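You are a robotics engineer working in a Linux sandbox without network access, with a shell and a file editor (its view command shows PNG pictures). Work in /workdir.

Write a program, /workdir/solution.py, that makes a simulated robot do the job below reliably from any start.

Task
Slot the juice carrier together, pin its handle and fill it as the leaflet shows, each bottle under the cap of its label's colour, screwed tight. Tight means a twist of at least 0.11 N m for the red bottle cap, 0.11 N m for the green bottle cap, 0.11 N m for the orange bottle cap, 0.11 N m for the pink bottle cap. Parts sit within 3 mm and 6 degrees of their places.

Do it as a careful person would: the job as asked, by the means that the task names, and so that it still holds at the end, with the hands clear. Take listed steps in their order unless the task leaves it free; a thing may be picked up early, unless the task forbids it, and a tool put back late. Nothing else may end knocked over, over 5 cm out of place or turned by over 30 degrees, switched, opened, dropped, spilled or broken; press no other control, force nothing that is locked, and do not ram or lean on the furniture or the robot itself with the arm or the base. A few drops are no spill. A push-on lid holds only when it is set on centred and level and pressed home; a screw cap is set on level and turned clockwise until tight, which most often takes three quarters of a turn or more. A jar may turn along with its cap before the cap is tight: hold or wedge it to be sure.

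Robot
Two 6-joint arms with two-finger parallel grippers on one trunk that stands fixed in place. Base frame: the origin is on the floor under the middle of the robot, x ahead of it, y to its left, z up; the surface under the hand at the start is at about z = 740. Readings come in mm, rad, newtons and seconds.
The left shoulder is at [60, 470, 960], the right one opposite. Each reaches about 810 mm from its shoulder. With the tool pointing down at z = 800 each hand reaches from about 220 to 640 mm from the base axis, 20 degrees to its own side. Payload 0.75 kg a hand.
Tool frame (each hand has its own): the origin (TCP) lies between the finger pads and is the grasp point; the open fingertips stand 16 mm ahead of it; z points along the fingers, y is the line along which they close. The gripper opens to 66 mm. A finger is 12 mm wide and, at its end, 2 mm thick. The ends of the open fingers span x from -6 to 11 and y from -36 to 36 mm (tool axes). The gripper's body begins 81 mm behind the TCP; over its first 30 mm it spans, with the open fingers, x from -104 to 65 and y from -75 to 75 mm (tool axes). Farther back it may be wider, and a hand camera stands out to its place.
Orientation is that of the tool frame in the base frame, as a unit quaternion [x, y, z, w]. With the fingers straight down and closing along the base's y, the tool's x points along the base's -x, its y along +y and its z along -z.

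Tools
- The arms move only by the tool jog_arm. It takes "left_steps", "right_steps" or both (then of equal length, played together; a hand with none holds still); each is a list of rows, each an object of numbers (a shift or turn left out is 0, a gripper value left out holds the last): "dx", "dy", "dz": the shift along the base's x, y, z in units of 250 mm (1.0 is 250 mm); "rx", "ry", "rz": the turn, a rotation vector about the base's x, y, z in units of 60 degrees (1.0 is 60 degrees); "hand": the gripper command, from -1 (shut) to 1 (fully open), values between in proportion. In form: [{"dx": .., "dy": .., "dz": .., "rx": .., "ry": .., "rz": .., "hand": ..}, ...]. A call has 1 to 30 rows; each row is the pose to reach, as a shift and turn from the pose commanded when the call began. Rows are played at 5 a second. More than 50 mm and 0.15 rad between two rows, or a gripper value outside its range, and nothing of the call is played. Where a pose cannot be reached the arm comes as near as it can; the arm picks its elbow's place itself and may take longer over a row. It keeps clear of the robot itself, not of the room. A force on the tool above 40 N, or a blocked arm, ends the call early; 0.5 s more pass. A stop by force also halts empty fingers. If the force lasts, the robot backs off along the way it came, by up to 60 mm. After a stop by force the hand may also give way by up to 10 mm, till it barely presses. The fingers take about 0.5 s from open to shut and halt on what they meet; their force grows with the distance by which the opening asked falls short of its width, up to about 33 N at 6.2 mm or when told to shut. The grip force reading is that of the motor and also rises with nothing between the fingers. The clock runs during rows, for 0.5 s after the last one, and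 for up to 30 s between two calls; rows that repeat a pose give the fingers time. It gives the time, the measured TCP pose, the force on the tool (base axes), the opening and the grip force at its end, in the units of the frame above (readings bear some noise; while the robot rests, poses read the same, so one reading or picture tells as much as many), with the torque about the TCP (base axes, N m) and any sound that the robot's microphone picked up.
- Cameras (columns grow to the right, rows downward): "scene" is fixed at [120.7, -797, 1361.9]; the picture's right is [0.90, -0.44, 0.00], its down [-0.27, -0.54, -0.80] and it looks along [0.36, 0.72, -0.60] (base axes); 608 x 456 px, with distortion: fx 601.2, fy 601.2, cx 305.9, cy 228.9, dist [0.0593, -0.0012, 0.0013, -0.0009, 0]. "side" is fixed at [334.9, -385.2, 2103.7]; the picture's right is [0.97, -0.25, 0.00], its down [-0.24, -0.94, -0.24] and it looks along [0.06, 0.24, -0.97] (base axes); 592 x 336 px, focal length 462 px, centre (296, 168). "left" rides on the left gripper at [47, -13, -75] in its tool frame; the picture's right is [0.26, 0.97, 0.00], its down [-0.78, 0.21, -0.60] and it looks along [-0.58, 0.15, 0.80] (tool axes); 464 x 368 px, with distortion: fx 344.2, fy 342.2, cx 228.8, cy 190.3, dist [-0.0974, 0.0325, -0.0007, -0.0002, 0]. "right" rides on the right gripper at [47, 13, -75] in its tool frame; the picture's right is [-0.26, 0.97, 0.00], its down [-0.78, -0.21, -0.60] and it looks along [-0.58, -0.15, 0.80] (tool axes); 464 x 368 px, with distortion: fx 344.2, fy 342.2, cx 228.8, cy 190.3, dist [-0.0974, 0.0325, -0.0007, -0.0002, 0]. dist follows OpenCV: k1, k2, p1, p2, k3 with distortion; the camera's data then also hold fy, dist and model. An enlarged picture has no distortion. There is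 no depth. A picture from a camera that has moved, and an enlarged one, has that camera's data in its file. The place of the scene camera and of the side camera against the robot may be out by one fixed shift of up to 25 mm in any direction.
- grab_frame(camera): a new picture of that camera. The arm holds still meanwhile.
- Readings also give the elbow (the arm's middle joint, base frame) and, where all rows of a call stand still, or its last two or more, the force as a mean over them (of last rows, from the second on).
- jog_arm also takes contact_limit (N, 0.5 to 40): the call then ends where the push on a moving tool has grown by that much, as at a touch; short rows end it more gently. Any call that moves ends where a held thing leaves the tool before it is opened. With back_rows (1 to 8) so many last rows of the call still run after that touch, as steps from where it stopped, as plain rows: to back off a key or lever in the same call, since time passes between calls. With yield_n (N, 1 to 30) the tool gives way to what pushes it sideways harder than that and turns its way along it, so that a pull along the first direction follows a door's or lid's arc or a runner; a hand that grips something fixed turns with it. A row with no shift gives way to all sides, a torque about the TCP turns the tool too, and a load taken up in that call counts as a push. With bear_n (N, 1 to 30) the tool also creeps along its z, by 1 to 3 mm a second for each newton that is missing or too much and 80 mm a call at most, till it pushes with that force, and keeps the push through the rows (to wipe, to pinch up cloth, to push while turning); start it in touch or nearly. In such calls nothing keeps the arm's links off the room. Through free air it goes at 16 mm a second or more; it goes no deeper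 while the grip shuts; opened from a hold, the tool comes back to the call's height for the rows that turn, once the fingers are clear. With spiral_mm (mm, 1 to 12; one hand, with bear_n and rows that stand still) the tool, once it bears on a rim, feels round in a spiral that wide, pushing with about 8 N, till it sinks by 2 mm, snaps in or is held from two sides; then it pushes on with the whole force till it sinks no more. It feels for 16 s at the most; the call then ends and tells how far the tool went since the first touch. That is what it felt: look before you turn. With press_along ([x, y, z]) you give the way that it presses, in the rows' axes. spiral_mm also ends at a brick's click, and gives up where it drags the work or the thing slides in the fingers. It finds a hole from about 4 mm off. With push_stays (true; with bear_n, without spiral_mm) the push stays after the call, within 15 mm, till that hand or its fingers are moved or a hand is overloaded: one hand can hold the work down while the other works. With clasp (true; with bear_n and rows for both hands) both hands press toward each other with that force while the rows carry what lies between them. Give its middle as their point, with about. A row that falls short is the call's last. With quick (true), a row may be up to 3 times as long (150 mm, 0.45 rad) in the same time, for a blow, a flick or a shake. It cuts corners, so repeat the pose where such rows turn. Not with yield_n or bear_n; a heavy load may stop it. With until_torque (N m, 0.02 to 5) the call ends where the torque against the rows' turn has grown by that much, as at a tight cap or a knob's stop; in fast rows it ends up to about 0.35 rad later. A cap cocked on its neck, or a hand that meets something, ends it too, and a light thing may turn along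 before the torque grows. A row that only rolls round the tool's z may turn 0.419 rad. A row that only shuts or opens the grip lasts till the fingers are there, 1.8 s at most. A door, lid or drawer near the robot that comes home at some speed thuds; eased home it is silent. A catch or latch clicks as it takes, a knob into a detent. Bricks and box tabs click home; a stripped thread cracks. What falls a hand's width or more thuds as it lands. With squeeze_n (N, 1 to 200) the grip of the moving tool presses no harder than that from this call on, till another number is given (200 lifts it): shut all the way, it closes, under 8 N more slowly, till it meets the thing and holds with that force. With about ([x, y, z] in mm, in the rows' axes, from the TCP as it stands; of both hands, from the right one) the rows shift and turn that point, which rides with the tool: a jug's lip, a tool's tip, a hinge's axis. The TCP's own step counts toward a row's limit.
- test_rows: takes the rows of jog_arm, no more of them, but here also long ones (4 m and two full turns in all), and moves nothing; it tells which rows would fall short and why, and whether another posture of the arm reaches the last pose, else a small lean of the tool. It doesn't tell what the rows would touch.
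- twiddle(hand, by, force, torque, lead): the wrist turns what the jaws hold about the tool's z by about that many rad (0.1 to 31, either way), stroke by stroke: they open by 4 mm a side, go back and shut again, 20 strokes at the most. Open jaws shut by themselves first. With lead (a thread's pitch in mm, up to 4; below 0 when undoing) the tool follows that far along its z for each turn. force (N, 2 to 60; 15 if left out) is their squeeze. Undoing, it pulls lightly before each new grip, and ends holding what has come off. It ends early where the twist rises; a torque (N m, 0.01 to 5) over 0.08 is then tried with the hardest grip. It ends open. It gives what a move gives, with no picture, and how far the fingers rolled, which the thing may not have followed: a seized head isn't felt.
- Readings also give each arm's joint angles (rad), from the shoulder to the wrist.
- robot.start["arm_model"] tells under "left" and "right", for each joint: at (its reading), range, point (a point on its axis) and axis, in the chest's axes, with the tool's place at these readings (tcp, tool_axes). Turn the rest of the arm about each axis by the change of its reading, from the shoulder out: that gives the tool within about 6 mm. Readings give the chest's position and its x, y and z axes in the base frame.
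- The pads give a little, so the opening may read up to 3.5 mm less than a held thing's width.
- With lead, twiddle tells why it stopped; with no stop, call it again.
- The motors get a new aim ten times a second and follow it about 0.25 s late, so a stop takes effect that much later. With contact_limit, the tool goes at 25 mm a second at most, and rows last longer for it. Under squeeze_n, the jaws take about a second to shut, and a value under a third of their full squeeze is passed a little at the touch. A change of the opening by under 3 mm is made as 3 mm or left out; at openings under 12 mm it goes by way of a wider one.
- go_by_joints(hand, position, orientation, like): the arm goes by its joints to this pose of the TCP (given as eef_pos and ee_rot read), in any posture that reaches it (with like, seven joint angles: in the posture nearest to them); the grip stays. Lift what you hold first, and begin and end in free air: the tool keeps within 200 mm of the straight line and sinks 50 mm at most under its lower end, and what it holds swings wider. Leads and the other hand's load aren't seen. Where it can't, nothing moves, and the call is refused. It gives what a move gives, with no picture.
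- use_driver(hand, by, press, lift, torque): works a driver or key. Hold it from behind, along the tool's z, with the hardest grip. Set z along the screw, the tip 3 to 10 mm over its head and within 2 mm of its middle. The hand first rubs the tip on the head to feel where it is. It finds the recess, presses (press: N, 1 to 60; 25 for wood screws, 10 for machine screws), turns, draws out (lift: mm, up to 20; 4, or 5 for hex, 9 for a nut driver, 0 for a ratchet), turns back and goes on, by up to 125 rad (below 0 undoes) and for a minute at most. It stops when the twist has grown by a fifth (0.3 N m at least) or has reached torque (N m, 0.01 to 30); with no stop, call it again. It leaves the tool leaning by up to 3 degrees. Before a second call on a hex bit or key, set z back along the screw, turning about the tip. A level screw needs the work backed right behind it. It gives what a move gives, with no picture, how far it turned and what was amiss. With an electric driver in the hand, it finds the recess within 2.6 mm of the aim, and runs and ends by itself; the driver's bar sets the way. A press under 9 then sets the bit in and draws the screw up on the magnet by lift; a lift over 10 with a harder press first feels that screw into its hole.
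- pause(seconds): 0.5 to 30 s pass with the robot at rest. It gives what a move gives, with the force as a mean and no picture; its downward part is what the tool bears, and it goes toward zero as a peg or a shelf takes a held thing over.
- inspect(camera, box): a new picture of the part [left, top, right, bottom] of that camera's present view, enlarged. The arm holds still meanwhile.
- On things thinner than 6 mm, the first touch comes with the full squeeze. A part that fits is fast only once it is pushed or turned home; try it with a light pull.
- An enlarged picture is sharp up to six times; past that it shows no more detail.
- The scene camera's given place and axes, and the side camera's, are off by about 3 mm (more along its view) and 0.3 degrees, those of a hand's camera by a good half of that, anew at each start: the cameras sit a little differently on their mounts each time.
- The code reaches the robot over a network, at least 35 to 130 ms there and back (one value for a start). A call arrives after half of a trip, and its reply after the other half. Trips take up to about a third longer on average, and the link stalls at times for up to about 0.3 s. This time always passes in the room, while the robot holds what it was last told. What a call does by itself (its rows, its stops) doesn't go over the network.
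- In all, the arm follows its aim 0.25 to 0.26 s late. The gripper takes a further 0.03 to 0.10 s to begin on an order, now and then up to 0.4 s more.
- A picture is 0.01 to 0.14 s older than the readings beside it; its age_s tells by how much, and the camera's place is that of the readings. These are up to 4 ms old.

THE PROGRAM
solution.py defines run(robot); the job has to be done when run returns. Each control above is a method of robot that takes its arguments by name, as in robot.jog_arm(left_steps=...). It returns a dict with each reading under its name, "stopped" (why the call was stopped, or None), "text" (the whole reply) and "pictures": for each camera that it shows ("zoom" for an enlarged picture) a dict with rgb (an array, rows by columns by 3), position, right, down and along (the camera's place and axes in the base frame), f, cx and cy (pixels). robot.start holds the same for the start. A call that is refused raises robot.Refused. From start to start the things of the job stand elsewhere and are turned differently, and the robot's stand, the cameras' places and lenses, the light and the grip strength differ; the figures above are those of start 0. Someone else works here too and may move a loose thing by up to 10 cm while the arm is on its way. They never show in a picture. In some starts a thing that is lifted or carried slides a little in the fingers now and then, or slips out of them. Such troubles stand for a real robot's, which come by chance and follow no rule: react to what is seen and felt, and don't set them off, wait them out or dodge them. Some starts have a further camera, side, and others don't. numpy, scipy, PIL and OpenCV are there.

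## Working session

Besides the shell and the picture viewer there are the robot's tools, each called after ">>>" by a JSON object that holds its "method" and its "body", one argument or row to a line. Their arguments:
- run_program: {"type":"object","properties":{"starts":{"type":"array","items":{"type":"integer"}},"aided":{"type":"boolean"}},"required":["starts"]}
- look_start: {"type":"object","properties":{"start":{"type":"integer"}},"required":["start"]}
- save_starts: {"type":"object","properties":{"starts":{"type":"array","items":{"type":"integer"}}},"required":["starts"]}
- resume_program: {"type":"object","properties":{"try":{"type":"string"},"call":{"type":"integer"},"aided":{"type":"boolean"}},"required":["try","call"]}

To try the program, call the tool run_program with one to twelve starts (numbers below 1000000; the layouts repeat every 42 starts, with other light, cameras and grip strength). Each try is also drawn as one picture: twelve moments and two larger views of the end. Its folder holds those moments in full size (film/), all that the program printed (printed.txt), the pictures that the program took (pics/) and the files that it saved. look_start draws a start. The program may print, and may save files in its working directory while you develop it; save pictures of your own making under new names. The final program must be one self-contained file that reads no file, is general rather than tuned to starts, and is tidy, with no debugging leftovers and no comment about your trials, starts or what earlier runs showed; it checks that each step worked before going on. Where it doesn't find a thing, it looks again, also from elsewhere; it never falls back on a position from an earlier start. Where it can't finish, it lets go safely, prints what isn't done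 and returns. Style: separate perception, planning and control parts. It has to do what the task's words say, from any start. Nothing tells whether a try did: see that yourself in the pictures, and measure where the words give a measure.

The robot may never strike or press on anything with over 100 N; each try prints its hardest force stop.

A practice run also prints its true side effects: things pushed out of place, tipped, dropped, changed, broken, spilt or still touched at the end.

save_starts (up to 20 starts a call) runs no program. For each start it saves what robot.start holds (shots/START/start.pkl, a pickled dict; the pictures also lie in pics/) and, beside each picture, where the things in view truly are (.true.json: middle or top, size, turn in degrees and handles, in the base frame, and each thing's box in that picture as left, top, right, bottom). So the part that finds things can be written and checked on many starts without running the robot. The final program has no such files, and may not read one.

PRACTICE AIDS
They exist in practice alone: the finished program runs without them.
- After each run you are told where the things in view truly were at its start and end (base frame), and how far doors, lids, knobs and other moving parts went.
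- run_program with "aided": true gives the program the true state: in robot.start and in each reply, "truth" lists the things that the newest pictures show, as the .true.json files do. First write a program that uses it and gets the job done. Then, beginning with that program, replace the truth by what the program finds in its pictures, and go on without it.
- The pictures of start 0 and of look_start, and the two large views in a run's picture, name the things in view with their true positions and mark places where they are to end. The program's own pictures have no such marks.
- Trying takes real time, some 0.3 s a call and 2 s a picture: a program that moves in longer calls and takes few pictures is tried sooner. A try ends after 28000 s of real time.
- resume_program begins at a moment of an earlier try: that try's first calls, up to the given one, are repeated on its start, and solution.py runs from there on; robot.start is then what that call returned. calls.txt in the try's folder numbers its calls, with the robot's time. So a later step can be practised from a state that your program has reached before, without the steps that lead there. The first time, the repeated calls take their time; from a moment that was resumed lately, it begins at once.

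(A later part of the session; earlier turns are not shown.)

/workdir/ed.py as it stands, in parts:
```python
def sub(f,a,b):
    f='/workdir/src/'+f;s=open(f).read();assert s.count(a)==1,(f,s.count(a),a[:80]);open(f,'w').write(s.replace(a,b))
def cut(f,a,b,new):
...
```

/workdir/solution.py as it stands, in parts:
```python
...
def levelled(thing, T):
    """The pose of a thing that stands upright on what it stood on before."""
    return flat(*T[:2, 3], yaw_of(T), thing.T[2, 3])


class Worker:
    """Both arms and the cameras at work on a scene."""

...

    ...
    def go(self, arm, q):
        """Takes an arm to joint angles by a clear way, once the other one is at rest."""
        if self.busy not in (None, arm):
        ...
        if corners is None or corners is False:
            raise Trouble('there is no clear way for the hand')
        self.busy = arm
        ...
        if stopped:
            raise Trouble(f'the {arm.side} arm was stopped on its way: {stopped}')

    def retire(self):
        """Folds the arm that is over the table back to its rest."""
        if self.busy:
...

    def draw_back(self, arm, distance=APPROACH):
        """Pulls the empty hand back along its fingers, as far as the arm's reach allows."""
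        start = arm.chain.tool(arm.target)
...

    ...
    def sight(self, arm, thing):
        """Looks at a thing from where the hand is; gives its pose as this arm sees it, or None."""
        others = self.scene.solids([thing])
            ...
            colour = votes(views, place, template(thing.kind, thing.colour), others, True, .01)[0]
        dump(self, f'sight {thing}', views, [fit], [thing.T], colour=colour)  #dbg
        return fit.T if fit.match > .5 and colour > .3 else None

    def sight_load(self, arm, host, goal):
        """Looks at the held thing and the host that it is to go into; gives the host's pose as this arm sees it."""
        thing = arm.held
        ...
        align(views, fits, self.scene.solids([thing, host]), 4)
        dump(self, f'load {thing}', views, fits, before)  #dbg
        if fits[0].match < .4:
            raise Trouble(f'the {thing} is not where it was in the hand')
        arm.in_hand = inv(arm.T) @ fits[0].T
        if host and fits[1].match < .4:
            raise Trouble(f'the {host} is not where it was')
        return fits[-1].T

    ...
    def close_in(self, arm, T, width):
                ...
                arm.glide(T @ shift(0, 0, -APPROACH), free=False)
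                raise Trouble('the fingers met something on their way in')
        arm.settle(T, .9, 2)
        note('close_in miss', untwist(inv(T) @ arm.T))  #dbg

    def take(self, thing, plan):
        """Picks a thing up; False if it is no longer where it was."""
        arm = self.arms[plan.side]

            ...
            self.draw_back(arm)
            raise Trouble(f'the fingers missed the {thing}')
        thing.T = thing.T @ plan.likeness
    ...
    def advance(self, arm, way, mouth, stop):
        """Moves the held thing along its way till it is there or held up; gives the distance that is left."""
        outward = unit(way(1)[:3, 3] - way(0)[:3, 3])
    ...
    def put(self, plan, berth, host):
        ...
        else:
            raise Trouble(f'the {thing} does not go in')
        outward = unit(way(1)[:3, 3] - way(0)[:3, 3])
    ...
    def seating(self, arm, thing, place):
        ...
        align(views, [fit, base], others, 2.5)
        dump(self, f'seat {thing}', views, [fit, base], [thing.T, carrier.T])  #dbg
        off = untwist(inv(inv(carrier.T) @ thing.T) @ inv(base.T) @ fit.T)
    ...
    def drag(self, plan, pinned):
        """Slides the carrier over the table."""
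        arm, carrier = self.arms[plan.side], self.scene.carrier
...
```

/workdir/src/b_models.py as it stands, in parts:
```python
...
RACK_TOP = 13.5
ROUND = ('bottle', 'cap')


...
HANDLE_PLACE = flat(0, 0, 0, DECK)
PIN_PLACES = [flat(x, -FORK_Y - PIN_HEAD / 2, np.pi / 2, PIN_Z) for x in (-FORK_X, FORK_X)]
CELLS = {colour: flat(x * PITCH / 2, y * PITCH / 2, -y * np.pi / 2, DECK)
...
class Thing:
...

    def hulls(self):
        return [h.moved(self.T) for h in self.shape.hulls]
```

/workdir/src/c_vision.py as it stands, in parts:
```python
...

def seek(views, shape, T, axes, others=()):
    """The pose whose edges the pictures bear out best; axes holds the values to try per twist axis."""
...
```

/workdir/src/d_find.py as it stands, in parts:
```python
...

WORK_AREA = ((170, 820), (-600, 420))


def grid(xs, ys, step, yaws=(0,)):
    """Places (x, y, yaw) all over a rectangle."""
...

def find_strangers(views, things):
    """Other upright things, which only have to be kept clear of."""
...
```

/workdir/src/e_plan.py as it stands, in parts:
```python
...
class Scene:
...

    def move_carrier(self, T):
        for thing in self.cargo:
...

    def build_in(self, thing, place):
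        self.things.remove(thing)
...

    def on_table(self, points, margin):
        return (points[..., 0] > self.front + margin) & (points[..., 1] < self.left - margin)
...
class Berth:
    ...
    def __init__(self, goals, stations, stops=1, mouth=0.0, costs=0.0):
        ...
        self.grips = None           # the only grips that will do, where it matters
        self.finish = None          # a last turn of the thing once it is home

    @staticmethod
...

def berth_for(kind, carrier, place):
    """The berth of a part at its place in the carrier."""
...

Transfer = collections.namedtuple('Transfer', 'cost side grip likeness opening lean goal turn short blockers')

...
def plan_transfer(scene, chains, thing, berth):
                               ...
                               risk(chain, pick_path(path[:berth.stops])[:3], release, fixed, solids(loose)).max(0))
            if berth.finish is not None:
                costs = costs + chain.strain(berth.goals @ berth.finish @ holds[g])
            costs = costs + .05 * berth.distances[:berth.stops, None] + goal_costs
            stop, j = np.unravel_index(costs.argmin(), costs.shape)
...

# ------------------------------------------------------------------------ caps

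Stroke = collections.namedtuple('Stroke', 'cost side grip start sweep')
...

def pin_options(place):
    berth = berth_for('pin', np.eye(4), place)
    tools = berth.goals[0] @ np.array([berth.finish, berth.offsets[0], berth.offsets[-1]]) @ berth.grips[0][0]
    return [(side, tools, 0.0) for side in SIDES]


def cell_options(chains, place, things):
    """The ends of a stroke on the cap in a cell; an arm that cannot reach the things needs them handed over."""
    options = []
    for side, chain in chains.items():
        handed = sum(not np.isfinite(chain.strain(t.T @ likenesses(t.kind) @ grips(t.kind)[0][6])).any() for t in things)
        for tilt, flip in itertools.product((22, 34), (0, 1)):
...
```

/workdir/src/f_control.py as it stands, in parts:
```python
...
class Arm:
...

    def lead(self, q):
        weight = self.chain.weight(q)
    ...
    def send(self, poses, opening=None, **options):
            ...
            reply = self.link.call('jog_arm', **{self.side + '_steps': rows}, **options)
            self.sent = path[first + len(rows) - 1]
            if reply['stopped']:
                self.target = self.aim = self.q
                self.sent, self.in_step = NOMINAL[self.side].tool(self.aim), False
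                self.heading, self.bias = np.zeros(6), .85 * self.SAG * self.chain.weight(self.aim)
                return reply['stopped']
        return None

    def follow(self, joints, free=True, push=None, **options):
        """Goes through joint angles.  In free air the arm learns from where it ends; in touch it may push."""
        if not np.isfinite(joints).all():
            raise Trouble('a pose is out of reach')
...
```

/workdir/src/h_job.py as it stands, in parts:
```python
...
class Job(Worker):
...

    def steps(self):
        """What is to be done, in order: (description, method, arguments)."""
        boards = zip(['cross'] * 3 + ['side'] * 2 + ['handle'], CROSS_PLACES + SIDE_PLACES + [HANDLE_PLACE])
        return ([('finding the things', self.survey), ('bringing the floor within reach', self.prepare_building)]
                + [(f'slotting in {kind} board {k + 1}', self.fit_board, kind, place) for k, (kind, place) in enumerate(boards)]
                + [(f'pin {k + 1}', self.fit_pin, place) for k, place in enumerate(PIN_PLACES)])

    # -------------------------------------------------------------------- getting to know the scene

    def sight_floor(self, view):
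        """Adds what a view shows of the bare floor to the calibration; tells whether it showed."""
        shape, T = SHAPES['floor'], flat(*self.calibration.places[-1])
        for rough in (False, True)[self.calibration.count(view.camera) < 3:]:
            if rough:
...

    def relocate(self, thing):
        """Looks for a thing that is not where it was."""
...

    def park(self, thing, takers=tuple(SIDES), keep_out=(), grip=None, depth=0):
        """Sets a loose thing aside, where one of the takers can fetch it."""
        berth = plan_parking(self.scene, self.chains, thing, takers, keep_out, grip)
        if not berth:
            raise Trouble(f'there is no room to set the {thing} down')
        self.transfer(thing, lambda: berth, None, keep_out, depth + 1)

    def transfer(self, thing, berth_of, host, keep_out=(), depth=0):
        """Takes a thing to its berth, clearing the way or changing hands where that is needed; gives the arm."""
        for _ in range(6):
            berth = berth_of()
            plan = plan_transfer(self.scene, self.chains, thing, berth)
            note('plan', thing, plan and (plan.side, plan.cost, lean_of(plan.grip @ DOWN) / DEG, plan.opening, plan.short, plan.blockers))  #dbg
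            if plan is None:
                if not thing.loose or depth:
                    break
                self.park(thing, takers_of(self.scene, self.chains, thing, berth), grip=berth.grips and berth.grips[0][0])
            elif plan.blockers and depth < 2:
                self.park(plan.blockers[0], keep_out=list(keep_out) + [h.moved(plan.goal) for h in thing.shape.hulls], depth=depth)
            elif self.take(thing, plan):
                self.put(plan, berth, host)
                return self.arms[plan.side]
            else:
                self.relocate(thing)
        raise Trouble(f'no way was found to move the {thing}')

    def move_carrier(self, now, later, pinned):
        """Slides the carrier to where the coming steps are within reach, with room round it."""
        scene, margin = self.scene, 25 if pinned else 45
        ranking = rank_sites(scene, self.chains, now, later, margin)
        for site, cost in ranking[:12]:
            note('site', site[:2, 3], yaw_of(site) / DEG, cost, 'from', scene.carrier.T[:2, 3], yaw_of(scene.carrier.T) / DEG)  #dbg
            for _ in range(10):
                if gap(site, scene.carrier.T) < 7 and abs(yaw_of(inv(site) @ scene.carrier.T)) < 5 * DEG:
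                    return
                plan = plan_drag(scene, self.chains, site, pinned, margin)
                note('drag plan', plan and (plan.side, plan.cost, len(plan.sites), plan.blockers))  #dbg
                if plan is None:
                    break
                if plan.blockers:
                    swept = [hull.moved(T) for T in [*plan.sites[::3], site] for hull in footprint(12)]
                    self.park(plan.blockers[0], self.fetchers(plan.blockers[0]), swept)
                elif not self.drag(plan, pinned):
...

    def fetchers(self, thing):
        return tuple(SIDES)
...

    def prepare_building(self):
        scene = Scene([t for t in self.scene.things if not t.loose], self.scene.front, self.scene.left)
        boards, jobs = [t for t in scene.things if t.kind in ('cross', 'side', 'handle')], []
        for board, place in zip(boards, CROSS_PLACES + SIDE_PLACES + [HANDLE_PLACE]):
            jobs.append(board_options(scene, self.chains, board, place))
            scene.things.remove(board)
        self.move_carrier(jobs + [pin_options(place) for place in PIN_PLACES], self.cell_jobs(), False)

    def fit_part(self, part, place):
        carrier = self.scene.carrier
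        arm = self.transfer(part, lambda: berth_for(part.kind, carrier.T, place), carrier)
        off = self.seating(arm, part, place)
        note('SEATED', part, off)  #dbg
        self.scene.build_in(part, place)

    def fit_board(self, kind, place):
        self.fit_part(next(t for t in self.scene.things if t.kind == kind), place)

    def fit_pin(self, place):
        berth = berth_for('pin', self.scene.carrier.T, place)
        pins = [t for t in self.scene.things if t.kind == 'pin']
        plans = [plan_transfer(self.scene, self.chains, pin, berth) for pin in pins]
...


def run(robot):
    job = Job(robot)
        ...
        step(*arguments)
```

```bash
cd /workdir; cat > /tmp/e1.py <<'E'
import sys;sys.path[:0]=['/workdir']
from ed import *
# ---------------- vision
cut('c_vision.py','def seek(','def steps(','''def seek(views, shape, T, axes, others=(), pivot=np.zeros(3)):
    """The pose whose edges the pictures bear out best; axes holds the values to try per axis of a twist."""
    offsets = np.array(list(itertools.product(*[np.atleast_1d(a) for a in axes])), float)
    turns = Rotation.from_rotvec(offsets[:, 3:]).as_matrix()
    step = max([np.diff(a).min() for a in axes[:3] if np.size(a) > 1] + [1.0])
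    score = np.zeros(len(offsets))
    for view in views:
        marks = view.marks(shape, T, others)
        if len(marks) < 8:
            continue
        marks = marks[::len(marks) // 150 + 1]
        into = inv(view.T) @ T
        normals = view.normals(marks, into)[1]
        layers = np.rint(np.arctan2(normals[:, 1], normals[:, 0]) / (np.pi / 8)).astype(int) % 8
        maps = view.directions(np.clip(.5 * step * view.scale(T[:3, 3]), 1, 8))
        for rows in np.array_split(np.arange(len(offsets)), len(offsets) // 2000 + 1):
            points = (marks[:, :3] - pivot) @ turns[rows].transpose(0, 2, 1) + offsets[rows, None, :3] + pivot
            score[rows] += sample(maps, view.project(apply(into, points)), layers) @ marks[:, 12]
    return T @ shift(pivot) @ twist(offsets[score.argmax()]) @ shift(-pivot)


''')
sub('b_models.py','''    def hulls(self):
        return [h.moved(self.T) for h in self.shape.hulls]''','''    def hulls(self):
        return [h.moved(self.T) for h in self.shape.hulls]

    def points(self, T=None):
        """Points along its edges, where it is or at another pose."""
        return apply(self.T if T is None else T, np.vstack([h.points for h in self.shape.hulls])[::5])''')
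sub('d_find.py','''def find_strangers(''','''def colour_at(views, thing, T, others, sceptic=.01):
    """How well the colours at a place bear a loose thing out."""
    return votes(views, np.r_[T[:2, 3], 0][None], template(thing.kind, thing.colour), others, True, sceptic)[0]


def locate(views, thing, others, reaches=(4.5, 16)):
    """Fits a thing near where it was last seen, seeking farther only while it matches badly."""
    leans = 1.2 if thing.kind in BOARDS or thing.kind in ROUND and not thing.loose else .3
    doubt = spread([3, 3, 1.2], [leans, leans if thing.kind in ROUND else .3, 0 if thing.kind in ROUND else 2])
    best = None
    for reach in reaches:
        T = thing.T
        for span in [span for span in (reach, 16, 4.5) if span <= reach][reach in (16, 4.5):]:
            step, turn = max(span / 14, min(span / 3, 3)), 0 if thing.kind in ROUND else min(span / 100, .7)
            turns = steps(turn, step / 90) if reach > 5 else 0
            T = seek(views, thing.shape, T, [steps(span, step), steps(span, step), 0, 0, 0, turns], others)
        fit = Fit(thing.shape, T, doubt)
        align(views, [fit], others, 3)
        if best is None or fit.match > best.match + .04:
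            best = fit
        if best.match > MATCH[thing.kind] + .15:
            break
    return best


def find_strangers(''')
sub('d_find.py','''WORK_AREA = ((170, 820), (-600, 420))
''','''WORK_AREA = ((170, 820), (-600, 420))
# The least share of its edges that a thing has to show.
MATCH = {'floor': .72, 'cross': .65, 'side': .65, 'handle': .65, 'pin': .55, 'bottle': .5, 'cap': .5}
''')
sub('b_models.py',"ROUND = ('bottle', 'cap')\n","BOARDS, ROUND = ('cross', 'side', 'handle'), ('bottle', 'cap')\n")
# ---------------- planning
sub('e_plan.py',"""        self.finish = None          # a last turn of the thing once it is home
""","")
cut('e_plan.py','def berth_for(','Transfer = ','''def berth_for(kind, host, place):
    """The berth of a part at its place in the carrier, or of a cap on its bottle."""
    goal = host @ place
    if kind == 'pin':
        goal = goal @ shift(-PIN_SHORT, 0, 0) @ rolled(place, PIN_ROLL)
        berth = Berth(goal, [(d, shift(-d, 0, 0)) for d in (0, 7, 14, 23)], mouth=PIN_SHAFT - PIN_SHORT)
        berth.grips = PIN_GRIP[None], np.zeros(1)
        return berth
    mouth = 8 if kind in ('cross', 'cap') else WALL
    heights = {'side': (0, 6, 12, 17, 30, 45)}.get(kind, (0, mouth / 2, mouth)) + (mouth + 13,)
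    return Berth.from_above(goal, heights, stops=4 if kind == 'side' else 1, mouth=mouth)


''')
sub('e_plan.py',"""            if berth.finish is not None:
                costs = costs + chain.strain(berth.goals @ berth.finish @ holds[g])
""","")
sub('e_plan.py','''# ------------------------------------------------------------------------ caps
''','''Reach = collections.namedtuple('Reach', 'cost side choice blockers')


def plan_reach(scene, chains, paths, widths, costs, but=()):
    """The best of several ways, each a row of tool poses with the fingers that wide, and its arm; or None."""
    fixed, loose, best = scene.fixed(but), scene.loose(but), None
    for side, chain in chains.items():
        totals = costs + np.max([risk(chain, paths[:, k], width, fixed, solids(loose))
                                 for k, width in enumerate(widths)], 0)
        if totals.min() < (best.cost if best else np.inf):
            blockers = in_the_way(gripper(max(widths)), paths[totals.argmin()], loose, 3.5)
            best = Reach(totals.min(), side, totals.argmin(), blockers)
    return best


def tap_paths(board):
    """Ways to bring the shut fingertips down on the higher end of a board."""
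    x = 26 * np.sign(board.T[2, 0] + 1e-9) * (board.kind == 'cross' or abs(board.T[2, 0]) > DEG)
    top = apply(board.T, [x, 0, HANDLE_TOP if board.kind == 'handle' else WALL])
    options = list(itertools.product((-1, 1), (0, 15, 30), (0, 1)))
    tools = np.array([grip_at(top, tilt, flip, 0, yaw_of(board.T) + way * np.pi / 2) for way, tilt, flip in options])
    return (np.array([[shift(0, 0, height) @ tool for height in (40, 15, 0)] for tool in tools]),
            np.array([(tilt / 25) ** 2 for _, tilt, _ in options]))


# ------------------------------------------------------------------------ pins

PIN_SHORT = 13.0        # how far a pin still sticks out when the hand lets it go
PIN_ROLL = 19 * DEG     # the roll that keeps the fingers clear of the boards meanwhile
PIN_GRIP = grip_at((-2, 0, 3), 10, 0, 5)
PIN_SPAN = 2 * FORK_Y + PIN_HEAD        # over the fork and the head of a pin that is home
SQUEEZES = list(itertools.product((20, 30, 42), (0, 1)))


def rolled(place, angle):
    """A roll of a pin that leans the hand on it away from the middle of the carrier."""
    return spin(X * np.sign(place[0, 3]) * angle)


def squeezing(place, choice, middle, above):
    """Tool pose against the carrier with the fingers astride fork and pin, their tips above its axis."""
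    tilt, flip = SQUEEZES[choice]
    return grip_at((place[0, 3], middle, PIN_Z), tilt, flip, -above, np.pi * (place[0, 3] > 0))


def squeeze_paths(place):
    """Ways to squeeze a pin home, against the carrier: paths, widths and costs."""
    paths = [[squeezing(place, choice, middle, above) for middle, above in ((-18, APPROACH), (-18, 20), (-18, 0), (-10, 4))]
             for choice in range(len(SQUEEZES))]
    return np.array(paths), (66, 66, 66, 52), np.array([(tilt / 45) ** 2 + .15 * flip for tilt, flip in SQUEEZES])


def square_paths(place):
    """Ways to roll a pin that is home by its head, against the carrier: paths, widths and costs."""
    tilts = (4, 12, 20)
    paths = [[place @ rolled(place, roll) @ grip_at((-2, 0, 3), tilt, 0, 3) @ shift(0, 0, -back)
              for roll, back in ((PIN_ROLL, APPROACH), (PIN_ROLL, 15), (PIN_ROLL, 0), (2 * DEG, 0), (2 * DEG, 20))]
             for tilt in tilts]
    return np.array(paths), (24, 24, 24, 17, 17), np.abs(np.array(tilts) - 10) / 30


# ------------------------------------------------------------------------ caps
''')
cut('e_plan.py','def pin_options(','def cell_options(','''def pin_options(place):
    """The three jobs at a pin: starting it, squeezing it home, and rolling it square."""
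    berth = berth_for('pin', np.eye(4), place)
    jobs = [[(side, berth.goals[0] @ berth.offsets[[0, -1]] @ PIN_GRIP, 0.0) for side in SIDES]]
    for paths, _, costs in (squeeze_paths(place), square_paths(place)):
        usable = [k for k in range(len(paths)) if len(paths) < len(SQUEEZES) or not SQUEEZES[k][1]]
        jobs.append([(side, paths[k, [0, -2]], costs[k] - costs.min()) for side in SIDES for k in usable])
    return jobs


''')
# ---------------- control
sub('f_control.py',"""            self.sent = path[first + len(rows) - 1]
            if reply['stopped']:
                self.target = self.aim = self.q
                self.sent, self.in_step = NOMINAL[self.side].tool(self.aim), False
                self.heading, self.bias = np.zeros(6), .85 * self.SAG * self.chain.weight(self.aim)
                return reply['stopped']
        return None
""","""            self.sent = path[first + len(rows) - 1]
            if reply['stopped']:
                self.target = self.aim = self.q
                self.sent, self.in_step = NOMINAL[self.side].tool(self.aim), False
                self.heading, self.bias = np.zeros(6), .85 * self.SAG * self.chain.weight(self.aim)
            if self.held and opening is None and not self.holds(self.held.kind):
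                raise Trouble(f'the {self.held} has slipped out of the fingers')
            if reply['stopped']:
                return reply['stopped']
        return None
""")
sub('f_control.py',"""    def lead(self, q):""","""    def holds(self, kind):
        \"\"\"Whether the shut fingers are as far apart as such a thing keeps them.\"\"\"
        return abs(self.width - THICKNESS[kind] + 1) < 3.5

    def lead(self, q):""")
E
python /tmp/e1.py
cat > src/g_skills.py <<'E'
from f_control import *
# ======================================================================== skills

IN_HAND_DOUBT = {'cross': spread([2, .4, 2], [1.2, 2.5, .7]), 'side': spread([2, .4, 2], [1.2, 2.5, .7]),
                 'handle': spread([2, .4, 2], [1, 2, .7]), 'pin': spread([1.5, .4, 1.5], [1, 4, 1]),
                 'bottle': spread([1.5, .4, 2], [1.2, 3, 0]), 'cap': spread([1.5, .4, 1.5], [2, 3, 0])}


def levelled(thing, T):
    """The pose of a thing that stands upright on what it stood on before."""
    return flat(*T[:2, 3], yaw_of(T), thing.T[2, 3])


class Worker:
    """Both arms and the cameras at work on a scene."""

    def __init__(self, robot):
        self.link, self.calibration = Link(robot), Calibration()
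        self.arms = {side: Arm(self.link, side, self.calibration) for side in SIDES}
        self.eyes = Eyes(self.link, self.arms, self.calibration)
        self.scene = None
        self.busy = None            # the arm that is over the table

    @property
    def chains(self):
        return self.calibration.chains

    def obstacles(self, arm):
        if self.scene:
            return self.scene.solids([arm.held])
        leaflet = SHAPES['leaflet'].hulls[0].corners * [1, 3, 1]
        return [block((150, 900), (-700, 700), (TABLE, TABLE + 145), 50), Hull.round(apply(flat(575, 0), leaflet), 50)]

    # -------------------------------------------------------------------- travel

    def go(self, arm, q):
        """Takes an arm to joint angles by a clear way, once the other one is at rest."""
        if self.busy not in (None, arm):
            self.retire()
        parts = gripper(arm.width) + ([h.moved(arm.in_hand) for h in arm.held.shape.hulls] if arm.held else [])
        corners = np.isfinite(q).all() and plan_route(arm.chain, arm.q, q, parts, self.obstacles(arm), arm.rest)
        if corners is None or corners is False:
            raise Trouble('there is no clear way for the hand')
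        self.busy = arm
        stopped = corners and arm.travel(corners, 28 if arm.held else 42)
        if stopped:
            raise Trouble(f'the {arm.side} arm was stopped on its way: {stopped}')

    def hover(self, arm, T, opening):
        """Takes the open hand to a pose."""
        if self.busy not in (None, arm):
            self.retire()
        near = self.busy and clearance(gripper(max(opening, arm.width)), arm.T, self.obstacles(arm)) < 4
        if not near:
            arm.grip(opening)
        self.go(arm, arm.chain.solve(T))
        if near:
            arm.grip(opening)

    def retire(self):
        """Folds the arm that is over the table back to its rest."""
        if self.busy:
            arm = self.busy
            self.go(arm, arm.rest)
            self.busy = None
            if not arm.in_step:
                arm.jump(arm.rest)

    def draw_back(self, arm, distance=APPROACH):
        """Pulls the empty hand back along its fingers, as far as the arm's reach allows."""
        start = arm.chain.tool(arm.target)
        for back, up in ((distance, 0), (distance * .7, 0), (distance * .3, distance * .5), (0, distance * .6)):
            T = shift(Z * up) @ start @ shift(0, 0, -back)
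            if np.isfinite(arm.chain.solve(T)).all():
                arm.glide(between(start, T, .3), 4, free=False)
                arm.glide(T, 12, free=False)
                return

    # -------------------------------------------------------------------- looking closely

    def views_of(self, arm, points, but=()):
        return [self.eyes.snap(arm.side)] + self.eyes.close_ups(points, self.scene.solids(but))

    def sight(self, arm, thing):
        """Looks at a thing from where the hand is; gives its pose as this arm sees it, or None."""
        others = self.scene.solids([thing])
        views = self.views_of(arm, thing.points(), [thing])
        fit = locate(views, thing, others)
        colour = colour_at(views, thing, fit.T, others) if thing.loose else 1
        dump(self, f'sight {thing}', views, [fit], [thing.T], colour=colour)  #dbg
        return fit.T if fit.match > MATCH[thing.kind] and colour > .3 else None

    def sight_load(self, arm, host, goal):
        """Looks at the held thing and the host that it is to go into; gives the host's pose as this arm sees it."""
        thing = arm.held
        T = arm.T @ arm.in_hand
        views = self.views_of(arm, np.vstack([thing.points(T), thing.points(goal)]), [thing, host])
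        others = self.scene.solids([thing, host])

        def fitted(T, at):
            fits = [Fit(thing.shape, T, IN_HAND_DOUBT[thing.kind])]
            if host:
                turns = [1, 1, 0] if host.kind in ROUND else [.3, .3, 1.2]
                fits.append(Fit(host.shape, at, spread([2.5, 2.5, 1.2], turns)))
            align(views, fits, others, 4)
            return fits

        fits = fitted(T, host and host.T)
        if fits[0].match < .88 or host and fits[1].match < MATCH[host.kind] + .15:
            pads = apply(inv(arm.in_hand), [PAD, 0, TIP - 6])
            slid = seek(views, thing.shape, T, [steps(8, 2), 0, steps(10, 2), 0, steps(.3, .04), 0],
                        others + (host.hulls() if host else []), pads)
            again = fitted(slid, host and locate(views, host, others + [h.moved(slid) for h in thing.shape.hulls]).T)
            note('again', [round(f.match, 2) for f in fits + again], untwist(inv(T) @ again[0].T))  #dbg
            fits = [b if b.match > a.match + .06 else a for a, b in zip(fits, again)]
        dump(self, f'load {thing}', views, fits, [T] + ([host.T] if host else []))  #dbg
        if fits[0].match < .4:
            raise Trouble(f'the {thing} is not where it was in the hand')
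        arm.in_hand = inv(arm.T) @ fits[0].T
        if host and fits[1].match < MATCH[host.kind] - .05:
            raise Trouble(f'the {host} is not where it was')
        return fits[-1].T

    def seating(self, arm, thing):
        """Looks how a thing sits in the carrier.

        Gives the carrier's pose as this arm sees it, and the thing's pose against the carrier.
        """
        carrier = self.scene.carrier
        views = self.views_of(arm, thing.points(), [thing])
        others = self.scene.solids([thing, carrier])
        base = locate(views, carrier, others + thing.hulls())
        ways = {'pin': [steps(12, 1.5), 0, 0, steps(.3, .1), 0, 0], 'bottle': [steps(4, 2), steps(4, 2), 0, 0, 0, 0]}
        axes = ways.get(thing.kind, [0, 0, steps(14, 2) + 8, 0, steps(.09, .03), 0])
        T = seek(views, thing.shape, base.T @ inv(carrier.T) @ thing.T, axes,
                 others + [h.moved(base.T) for h in carrier.shape.hulls])
        fit = Fit(thing.shape, T, spread(2, {'pin': [8, 2, 2], 'bottle': [1, 1, 0]}.get(thing.kind, 2)))
        align(views, [fit, base], others, 2.5)
        dump(self, f'seat {thing}', views, [fit, base], [thing.T, carrier.T])  #dbg
        if base.match < MATCH['floor'] - .05:
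            raise Trouble('the carrier is not where it was')
        self.scene.move_carrier(levelled(carrier, base.T))
        if fit.match < MATCH[thing.kind] - .1:
            raise Trouble(f'the {thing} is not to be seen in the carrier')
        thing.T = carrier.T @ inv(base.T) @ fit.T
        return base.T, inv(base.T) @ fit.T

    # -------------------------------------------------------------------- taking and putting

    def close_in(self, arm, T):
        """Brings the open fingers down their own axis to a pose."""
        for back in (28, 16, 8, 3, 0):
            there = T @ shift(0, 0, -back)
            arm.glide(there, 6 if back > 10 else 3)
            if back == 16:
                arm.settle(there, 1.2, 2)
            if (there[:3, 3] - arm.T[:3, 3]) @ T[:3, 2] > 5:
                arm.glide(T @ shift(0, 0, -APPROACH), free=False)
                raise Trouble('the fingers met something on their way in')
        arm.settle(T, .9, 2)
        note('close_in miss', untwist(inv(T) @ arm.T))  #dbg

    def take(self, thing, plan):
        """Picks a thing up; False if it is no longer where it was."""
        arm = self.arms[plan.side]

        def tool(lean):
            return thing.T @ plan.likeness @ leaning(lean) @ plan.grip

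        self.hover(arm, tool(plan.lean) @ shift(0, 0, -APPROACH), plan.opening)
        seen = self.sight(arm, thing)
        if seen is None:
            return False
        stand, thing.T = levelled(thing, seen), seen
        self.close_in(arm, tool(plan.lean))
        if plan.lean:
            arm.glide(tool(plan.lean / 4), 5, opening=10)
        arm.grip(0)
        note('width', arm.width)  #dbg
        off = untwist(plan.grip @ inv(arm.T) @ thing.T @ plan.likeness)
        thing.T = stand @ plan.likeness
        if not arm.holds(thing.kind):
            arm.grip(plan.opening)
            self.draw_back(arm)
            raise Trouble(f'the fingers missed the {thing}')
        arm.held, arm.in_hand = thing, inv(plan.grip) @ twist(off * [1, 0, 1, 0, 1, 0])
        start = arm.chain.tool(arm.target)
        arm.glide(shift(Z * 12) @ start, 3, free=False)
        arm.glide(shift(Z * 25) @ start, 7)
        return True

    def advance(self, arm, way, mouth, stop):
        """Moves the held thing along its way till it is there or held up; gives the distance that is left."""
        outward = unit(way(1)[:3, 3] - way(0)[:3, 3])

        def left():
            return (arm.T[:3, 3] - way(0)[:3, 3]) @ outward

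        distance = left()
        while distance > stop and left() - distance < 4:
            distance = max(distance - (3 if distance > mouth - 6 else 5), stop)
            arm.glide(way(distance), 2, free=distance > mouth + 1)
            if distance > mouth - 4 or distance <= stop or left() - distance > 2: note('   adv', distance, left(), untwist(inv(way(left())) @ arm.T))  #dbg
        return left()

    def press(self, arm, force):
        """Pushes down with a force that grows and eases off again."""
        for share in (.5, 1, 0):
            arm.follow([arm.target] * 2, False, -Z * force * share)

    def line_up(self, arm, T):
        """Brings the held thing to where a tool pose would have it, as nearly as can be."""
        tip = arm.in_hand @ shift(PIN_SHAFT + PIN_HEAD / 2 if arm.held.kind == 'pin' else 0, 0, 0)
        for _ in range(4):
            arm.glide(T, 4)
            off = untwist(inv(T @ tip) @ arm.T @ tip)
            if np.linalg.norm(off[1:3] if arm.held.kind == 'pin' else off[:2]) < .8:
                break

    def put(self, plan, berth, host):
        """Brings the held thing into its berth, which rides with a host or else is on the table."""
        arm = self.arms[plan.side]
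        thing = arm.held
        place = inv(host.T) @ plan.goal if host else None
        goal = plan.goal

        def way(distance):
            return goal @ berth.offset(distance) @ plan.turn @ inv(arm.in_hand)

        def look():
            nonlocal goal
            seen = self.sight_load(arm, host, goal)
            if host:
                goal = seen @ place
                self.scene.move(host, levelled(host, seen))

        self.go(arm, arm.chain.solve(way(berth.distances[-1])))
        look()
        for attempt in range(4):
            if host or attempt:
                arm.glide(way(berth.mouth + 6), 5)
                look()
            self.line_up(arm, way(berth.mouth + 4))
            left = self.advance(arm, way, berth.mouth, plan.short)
            if thing.kind == 'pin':
                look()
                off = (inv(goal) @ arm.T @ arm.in_hand)[:3, 3]
                note('pin off', off)  #dbg
                left = -off[0] - 1.5
            if left < plan.short + 4.5:
                break
            arm.glide(way(berth.mouth + 8), 4, free=False)
        else:
            raise Trouble(f'the {thing} does not go in')
        if not plan.short and thing.kind != 'pin':
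            self.press(arm, 4)
        thing.T = goal @ plan.turn if host else levelled(thing, arm.T @ arm.in_hand)

    def let_go(self, arm):
        arm.grip(THICKNESS[arm.held.kind] + 6)
        arm.held = None
        self.draw_back(arm)

    # -------------------------------------------------------------------- pushing, squeezing, turning

    def tap(self, arm, path):
        """Presses a board down with the shut fingertips."""
        self.hover(arm, path[0], 0)
        arm.glide(path[1], 6)
        self.advance(arm, lambda distance: shift(0, 0, distance) @ path[2], 3, -12)
        self.press(arm, 8)
        arm.glide(path[0], 6, free=False)

    def squeeze(self, arm, pin, place, choice):
        """Pushes a pin home between the fingers, the far one on the back of the fork."""
        def tool(span, above):
            return carrier @ squeezing(place, choice, FORK_Y - span / 2, above)

        carrier = self.scene.carrier.T
        self.hover(arm, tool(59, APPROACH), 66)
        carrier, at = self.seating(arm, pin)
        span = FORK_Y - at[1, 3] + PIN_HEAD / 2
        note('span', span)  #dbg
        through = PIN_HEAD + PIN_SHAFT
        if span > through + 3:
            self.close_in(arm, tool(span, -2))
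            arm.glide(tool(through, -2), 2, free=False, opening=through - 5, squeeze_n=30)
            arm.grip(through - 5, 30)
            note('squeezed', arm.width)  #dbg
            span = arm.width
            arm.grip(span + 9)
        else:
            arm.grip(through + 9)
            self.close_in(arm, tool(through - 4, 4.5))
        above = 4.5
        for _ in range(3):
            arm.glide(tool(through - 4, above), 3)
            arm.settle(tool(through - 4, above), .8, 2)
            arm.grip(PIN_SPAN - 7, 30)
            span = arm.width
            note('squeezed', span, above)  #dbg
            arm.grip(through + 7)
            if abs(span - PIN_SPAN) < 1.6:
                break
            above += 1.5 * np.sign(span - PIN_SPAN)
        self.draw_back(arm)
        pin.T = self.scene.carrier.T @ place @ rolled(place, PIN_ROLL)

    def roll(self, arm, pin, place, path):
        """Takes a pin that is home by its head and rolls it square; the path is given against the carrier."""
        self.hover(arm, self.scene.carrier.T @ path[0], 24)
        carrier, at = self.seating(arm, pin)
        grip = inv(place @ rolled(place, PIN_ROLL)) @ path[2]
        roll = untwist(inv(place) @ at)[3] * np.sign(place[0, 3])
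        note('roll', roll / DEG)  #dbg
        self.close_in(arm, carrier @ place @ rolled(place, np.clip(roll, 8 * DEG, 28 * DEG)) @ grip)
        arm.grip(0)
        note('width', arm.width)  #dbg
        arm.glide(carrier @ place @ rolled(place, DEG) @ grip, 8, free=False)
        arm.grip(20)
        self.draw_back(arm)
        pin.T = self.scene.carrier.T @ place

    def swing(self, arm, axis, grip, start, end, **options):
        """Carries a grip round an upright axis from one yaw to another."""
        yaws = np.linspace(start, end, int(abs(end - start) / (7 * DEG)) + 2)
        tools = np.array([flat(*axis[:2], yaw, axis[2]) @ grip for yaw in np.r_[yaws, end]])
        return arm.follow(arm.chain.solve(tools), **options)

    def drag(self, plan, pinned):
        """Slides the carrier over the table."""
        arm, carrier = self.arms[plan.side], self.scene.carrier
        opening = 20 if pinned else 38
        self.hover(arm, carrier.T @ plan.grip @ shift(0, 0, -APPROACH), opening)
        seen = self.sight(arm, carrier)
        if seen is None:
            return False
        self.close_in(arm, seen @ plan.grip)
        arm.grip(0)
        note('width', arm.width)  #dbg
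        hold = inv(levelled(carrier, seen)) @ arm.T
        stopped = arm.follow(arm.chain.solve(np.concatenate([plan.sites[1:], plan.sites[-1:]]) @ hold), False)
        note('drag', stopped, untwist(inv(plan.sites[-1] @ hold) @ arm.T))  #dbg
        self.scene.move_carrier(levelled(carrier, arm.T @ inv(hold)))
        arm.grip(opening)
        self.draw_back(arm)
        seen = self.sight(arm, carrier)
        if seen is not None:
            self.scene.move_carrier(levelled(carrier, seen))
        return seen is not None
E
cat > /tmp/e2.py <<'E'
import sys;sys.path[:0]=['/workdir']
from ed import *
cut('e_plan.py','    def build_in(','    def on_table(','''    def move(self, thing, T):
        if thing is self.carrier:
            self.move_carrier(T)
        thing.T = T

    def load(self, thing):
        """Notes that a thing is now in the carrier and goes where that goes."""
        thing.loose = False
        self.cargo.append(thing)

    def build_in(self, thing, place):
        """Makes a thing that is home a part of the carrier."""
        self.things.remove(thing)
        self.cargo.remove(thing)
        self.carrier.shape = self.carrier.shape.plus(thing.shape, place)

    def first(self, kind, colour=None):
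        return next(thing for thing in self.things if (thing.kind, thing.colour) == (kind, colour))

''')
cut('h_job.py','    def steps(self):','    # ---','''    def steps(self):
        """What is to be done, in order: (description, method, arguments)."""
        steps = [('finding the things', self.survey), ('bringing the floor within reach', self.prepare_building)]
        for k, (kind, place) in enumerate(BOARD_PLACES):
            steps.append((f'slotting in board {k + 1} ({kind})', self.fit_board, kind, place))
        for k, place in enumerate(PIN_PLACES):
            steps.append((f'pushing pin {k + 1} home', self.fit_pin, place))
        steps.append(('bringing the cells within reach', self.prepare_filling))
        steps += [(f'standing the {colour} bottle in its cell', self.fit_bottle, colour) for colour in CELLS]
        steps += [(f'screwing the {colour} cap tight', self.fit_cap, colour) for colour in CELLS]
        return steps

''')
cut('h_job.py','    def relocate(','    # ---','''    def searches(self, point):
        """More and more pictures of the table round a point, and at last of all of it, each with its area."""
        self.retire()
        point, others = np.r_[point[:2], TABLE + 10], self.obstacles(self.arms['right'])
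        area, points = around(shift(point), 130), point + np.vstack([ring(r, 0) for r in (50, 110)])
        yield self.eyes.overview() + self.eyes.close_ups(points, margin=30), area
        sights = []
        for arm in sorted(self.arms.values(), key=lambda arm: np.linalg.norm(arm.chain.shoulder - point)) * 2:
            T = plan_view(arm.chain, point, points, 110, others, sights)
            if T is not None:
                self.go(arm, arm.chain.solve(T))
                sights.append(unit(point - (T @ arm.chain.mount)[:3, 3]))
                yield [self.eyes.snap(arm.side)], area
        for arm in self.arms.values():
            yield list(self.tour(arm, self.survey_postures(arm))), WORK_AREA

    def relocate(self, thing):
        """Looks for a thing that is not where it was."""
        others, views = self.scene.solids([thing] + self.scene.cargo * (thing is self.scene.carrier)), []
        for more, area in self.searches(thing.T[:3, 3]):
            views += more
            if thing.loose:
                found, sure = find_loose(views, thing.kind, thing.colour, others, area)
                T = found.T if sure > .42 else None
            else:
                fit = locate(views, thing, others, (4.5, 16, 120) if thing is self.scene.carrier else (4.5, 16))
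                T, sure = levelled(thing, fit.T) if fit.match > MATCH[thing.kind] else None, fit.match
            dump(self, f'relocate {thing}', more[:3], [] if T is None else [Fit(thing.shape, T, spread(0, 0))], [thing.T], sure=sure)  #dbg
            if T is not None:
                self.scene.move(thing, T)
                return
        raise Trouble(f'the {thing} is nowhere to be seen')

    def refresh(self):
        """Makes sure by the fixed cameras that the loose things still stand where they stood."""
        views = self.eyes.overview()
        for thing in self.scene.loose([arm.held for arm in self.arms.values()]):
            others = self.scene.solids([thing])
            clear = [view for view in views if view.sees(thing.points(), others).mean() > .85]
            if clear and colour_at(clear, thing, thing.T, others) < .15:
                note('moved?', thing, [v.camera for v in clear])  #dbg
                self.relocate(thing)

''')
cut('h_job.py','    def park(','    def move_carrier(','''    def park(self, thing, takers=tuple(SIDES), keep_out=(), grip=None, depth=0):
        """Sets a loose thing aside, where one of the takers can fetch it."""
        def berth():
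            found = plan_parking(self.scene, self.chains, thing, takers, keep_out, grip)
            if not found:
                raise Trouble(f'there is no room to set the {thing} down')
            return found

        self.let_go(self.transfer(thing, berth, None, keep_out, depth + 1))

    def transfer(self, thing, berth_of, host, keep_out=(), depth=0):
        """Brings a thing to its berth, clearing the way or changing hands if need be; gives the arm that holds it."""
        for _ in range(7):
            berth = berth_of()
            plan = plan_transfer(self.scene, self.chains, thing, berth)
            note('plan', thing, plan and (plan.side, plan.cost, lean_of(plan.grip @ DOWN) / DEG, plan.opening, plan.short, plan.blockers))  #dbg
            if plan is None:
                if not thing.loose or depth:
                    break
                takers = takers_of(self.scene, self.chains, thing, berth)
                self.park(thing, takers, grip=berth.grips and berth.grips[0][0])
            elif plan.blockers and depth < 2:
                swept = [h.moved(plan.goal) for h in thing.shape.hulls]
                self.park(plan.blockers[0], keep_out=list(keep_out) + swept, depth=depth)
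            elif self.take(thing, plan):
                self.put(plan, berth, host)
                return self.arms[plan.side]
            else:
                self.relocate(thing)
        raise Trouble(f'no way was found to move the {thing}')

    def reach(self, paths, widths, costs, but):
        """Chooses among ways to work at the carrier and clears the chosen one; gives the arm and the choice."""
        for _ in range(5):
            plan = plan_reach(self.scene, self.chains, paths, widths, costs, but)
            note('reach', plan)  #dbg
            if plan is None:
                break
            if not plan.blockers:
                return self.arms[plan.side], plan.choice
            self.park(plan.blockers[0], keep_out=[h.moved(paths[plan.choice, -1]) for h in gripper(max(widths))])
        raise Trouble(f'the {but[0]} cannot be reached')

''')
sub('h_job.py',"self.park(plan.blockers[0], self.fetchers(plan.blockers[0]), swept)","self.park(plan.blockers[0], keep_out=swept)")
cut('h_job.py','    def fetchers(','    # ---','')
cut('h_job.py','    def prepare_building(',None,'''    def prepare_building(self):
        scene = Scene([t for t in self.scene.things if not t.loose], self.scene.front, self.scene.left)
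        jobs = []
        for kind, place in BOARD_PLACES:
            jobs.append(board_options(scene, self.chains, scene.first(kind), place))
            scene.things.remove(scene.first(kind))
        self.move_carrier(jobs + [job for place in PIN_PLACES for job in pin_options(place)], self.cell_jobs(), False)

    def prepare_filling(self):
        self.move_carrier(self.cell_jobs(), [], True)

    def bring(self, part, place):
        """Takes a part to the carrier, unless it is there already."""
        carrier = self.scene.carrier
        if part not in self.scene.cargo:
            self.refresh()
            arm = self.transfer(part, lambda: berth_for(part.kind, carrier.T, place), carrier)
            self.scene.load(part)
            self.let_go(arm)

    def misfit(self, part, place):
        """Looks at a part in the carrier; gives its twist from its place."""
        if not self.busy:
            self.watch(part)
        at = self.seating(self.busy, part)[1]
        off = min((untwist(inv(place @ turn) @ at) for turn in likenesses(part.kind)), key=lambda x: abs(x[5]))
        note('MISFIT', part, off)  #dbg
        return off

    def watch(self, thing):
        """Brings a hand's camera to where it sees a thing."""
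        points = thing.points()
        for arm in sorted(self.arms.values(), key=lambda arm: np.linalg.norm(arm.chain.shoulder - points[0])):
            T = plan_view(arm.chain, points.mean(0), points, 50, self.scene.solids([thing]))
            if T is not None:
                return self.go(arm, arm.chain.solve(T))
        raise Trouble(f'there is no view of the {thing}')

    def fit_board(self, kind, place):
        board = self.scene.first(kind)
        self.bring(board, place)
        for _ in range(4):
            off = self.misfit(board, place)
            if np.linalg.norm(off[:3]) < 2.2 and np.linalg.norm(off[3:]) < 3.5 * DEG:
                return self.scene.build_in(board, place)
            paths, costs = tap_paths(board)
            arm, choice = self.reach(paths, (0, 0, 0), costs, [board])
            self.tap(arm, paths[choice])
        raise Trouble(f'the {kind} board does not sit in its place')

    def fit_pin(self, place):
        scene = self.scene
        berth = berth_for('pin', scene.carrier.T, place)

        def cost(pin):
            plan = pin.loose and plan_transfer(scene, self.chains, pin, berth)
            return plan.cost if plan else np.inf if pin.loose else -1

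        pin = min((thing for thing in scene.things if thing.kind == 'pin'), key=cost)
        self.bring(pin, place)
        for _ in range(5):
            off = self.misfit(pin, place)
            if off[0] < -1.8:
                paths, widths, costs = squeeze_paths(place)
                arm, choice = self.reach(scene.carrier.T @ paths, widths, costs, [pin])
                self.squeeze(arm, pin, place, choice)
            elif abs(off[3]) > 4 * DEG:
                paths, widths, costs = square_paths(place)
                arm, choice = self.reach(scene.carrier.T @ paths, widths, costs, [pin])
                self.roll(arm, pin, place, paths[choice])
            else:
                return scene.build_in(pin, place)
        raise Trouble('the pin does not sit in its place')

    def fit_bottle(self, colour):
        bottle = self.scene.first('bottle', colour)
        self.bring(bottle, CELLS[colour])
        off = self.misfit(bottle, CELLS[colour])
        if np.abs(off[:2]).max() > 6 or abs(off[2]) > 3:
            raise Trouble(f'the {bottle} does not stand in its cell')
        bottle.T = self.scene.carrier.T @ CELLS[colour] @ shift(*off[:2], 0)

    def fit_cap(self, colour):
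        raise Trouble('not written')


def run(robot):
    job = Job(robot)
    for description, step, *arguments in job.steps():
        step(*arguments)
''')
sub('b_models.py',"PIN_PLACES = [","BOARD_PLACES = list(zip((kind for kind, _ in RACK_PLACES), CROSS_PLACES + SIDE_PLACES + [HANDLE_PLACE]))\nPIN_PLACES = [")
E
python /tmp/e2.py; python - <<'E'
import sys;sys.path[:0]=['/workdir']
s=open('/workdir/t5.py').read()
s=s.replace("now+=[pin_options(p) for p in PIN_PLACES]","now+=[j for p in PIN_PLACES for j in pin_options(p)]").replace("T@spin(Z*np.pi/2*(k=='pin'))","T").replace("sc.build_in(b,pl)","""sc.load(b)
        if b.kind=='pin':
            for f in (squeeze_paths,square_paths):
                P,w,c=f(pl);r=plan_reach(sc,ch,site@P,w,c,[b]);out.append(r and '<%s%.1f:%d%s>'%(r.side[0],r.cost,r.choice,r.blockers or ''))
        sc.build_in(b,pl)""")
open('/workdir/t5.py','w').write(s)
E
time python t5.py 0 1 11 21
```

```text
0 from [ 425.4 -112.7] -86 sites 67 [36, 28, 28, 40, 20, 20, 2, 6, 6, 2, 6, 6] 0.8s to [ 326.7 -100. ] -71 9.0 r1.4/t0n13[orange cap] 1.6s
    park orange cap r1.6/t0s-0o46-0 [ 455.7 -350. ]
    l1.2/t0s26o22-0.0 r2.4/t30s-26o16-0.0 r2.8/t40s-25o22-0.0 l2.7/t30s-32o22-12.0 l3.5/t25s-32o12-12.0 l1.1/t30s2o22-0.0 NONE <l1.1:0> None NONE <r4.8:0[red bottle]> None 3.1s
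    r1.4/t12s-0o42-0.0 r0.7/t12s-0o42-0.0 r0.5/t12s-0o42-0.0 r0.8/t12s-0o42-0.0 r1.6/t0s-0o46-0.0 r3.3/t22w35 r1.6/t0s-0o46-0.0 r3.0/t22w35 r1.5/t12s-1o46-0.0 r2.6/t28w50 r1.5/t12s-1o46-0.0 r2.8/t22w40 5.1s
1 from [560.6  22.8] 175 sites 51 [20, 20, 20, 20, 20, 20, 2, 6, 6, 2, 6, 6] 0.5s to [374.5  -4. ] -110 12.5 l4.9/t20n24[orange bottle, pink bottle, green cap, pink cap] 0.9s
    park orange bottle r1.3/t0s-0o42-0 [ 475.5 -560. ]
    park pink bottle r1.7/t12s-0o42-0 [ 307.5 -266. ]
    park green cap r2.5/t12s-1o46-0 [ 349.5 -532. ]
    park pink cap r2.5/t12s-1o46-0 [ 517.5 -140. ]
    l0.7/t0s-26o22-0.0 l0.8/t0s-26o22-0.0 l0.9/t10s-26o22-0.0 l2.3/t30s-32o22-12.0 l3.5/t25s-32o12-12.0 l1.2/t30s2o22-0.0 l2.1/t10s-3o32-0 <l0.9:0> None NONE <r1.3:0> None 3.4s
    then [ 390.5 -132. ] -125 3.2 r1.7/t15n16[red cap]
    r0.5/t12s-0o42-0.0 r0.5/t12s-0o42-0.0 r0.5/t12s-0o42-0.0 r1.1/t28s-1o42-0.0 r2.1/t20s-1o46-0.0 r2.6/t22w40 r1.7/t12s-1o46-0.0 r2.7/t22w40 NONE r2.4/t28w50 r1.5/t12s-1o46-0.0 r2.7/t22w35 5.6s
11 from [370.3  48.8] -92 sites 495 [20, 20, 20, 20, 20, 20, 2, 6, 6, 2, 6, 6] 0.6s to [311.6  44. ] -137 7.5 l0.6/t0n9[] 1.4s
    l0.7/t0s-26o22-0.0 l0.7/t0s-26o22-0.0 l0.6/t0s-26o22-0.0 l2.2/t30s-32o22-12.0 l3.4/t25s-32o12-12.0 l0.4/t0s0o22-0.0 l1.8/t10s-3o32-0 <l0.9:0> None l1.2/t10s-3o32-0 <l1.1:0> None 2.2s
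    then [ 311.6 -100. ] -137 3.8 r1.8/t15n17[red bottle]
    r0.5/t12s-0o42-0.0 r0.6/t12s-0o42-0.0 r0.6/t12s-0o42-0.0 l0.9/t20s-1o42-0.0 r1.9/t20s-1o46-0.0 r2.4/t28w45 r2.3/t28s-1o46-0.0 r2.6/t22w40 r1.6/t12s-1o46-0.0 l2.5/t28w45 r1.5/t12s-1o46-0.0 r2.7/t22w35 5.2s
21 from [ 391.8 -102.8] -93 sites 696 [40, 36, 34, 40, 40, 22, 2, 6, 6, 2, 6, 6] 0.8s to [ 344.9 -116. ] -78 7.4 r0.6/t0n10[] 1.7s
    r1.6/t20s-26o22-0.0 r2.0/t20s-26o22-0.0 r2.2/t30s-26o22-0.0 l2.6/t30s-32o22-12.0 l3.6/t25s-32o12-12.0 l1.1/t30s-20o22-0.0 NONE <l1.0:0> None NONE <r4.9:0[red bottle]> None 3.0s
    r1.6/t28s-1o42-0.0 r1.2/t20s-1o42-0.0 r0.6/t12s-0o42-0.0 r0.6/t12s-0o42-0.0 r1.6/t12s-1o46-0.0 r3.1/t22w45 r1.7/t12s-1o46-0.0 r3.0/t22w35 r1.7/t12s-1o46-0.0 r2.6/t28w45 r1.7/t12s-1o46-0.0 r2.8/t22w35 5.2s
real	0m21.757s
user	0m21.906s
sys	0m0.603s
```

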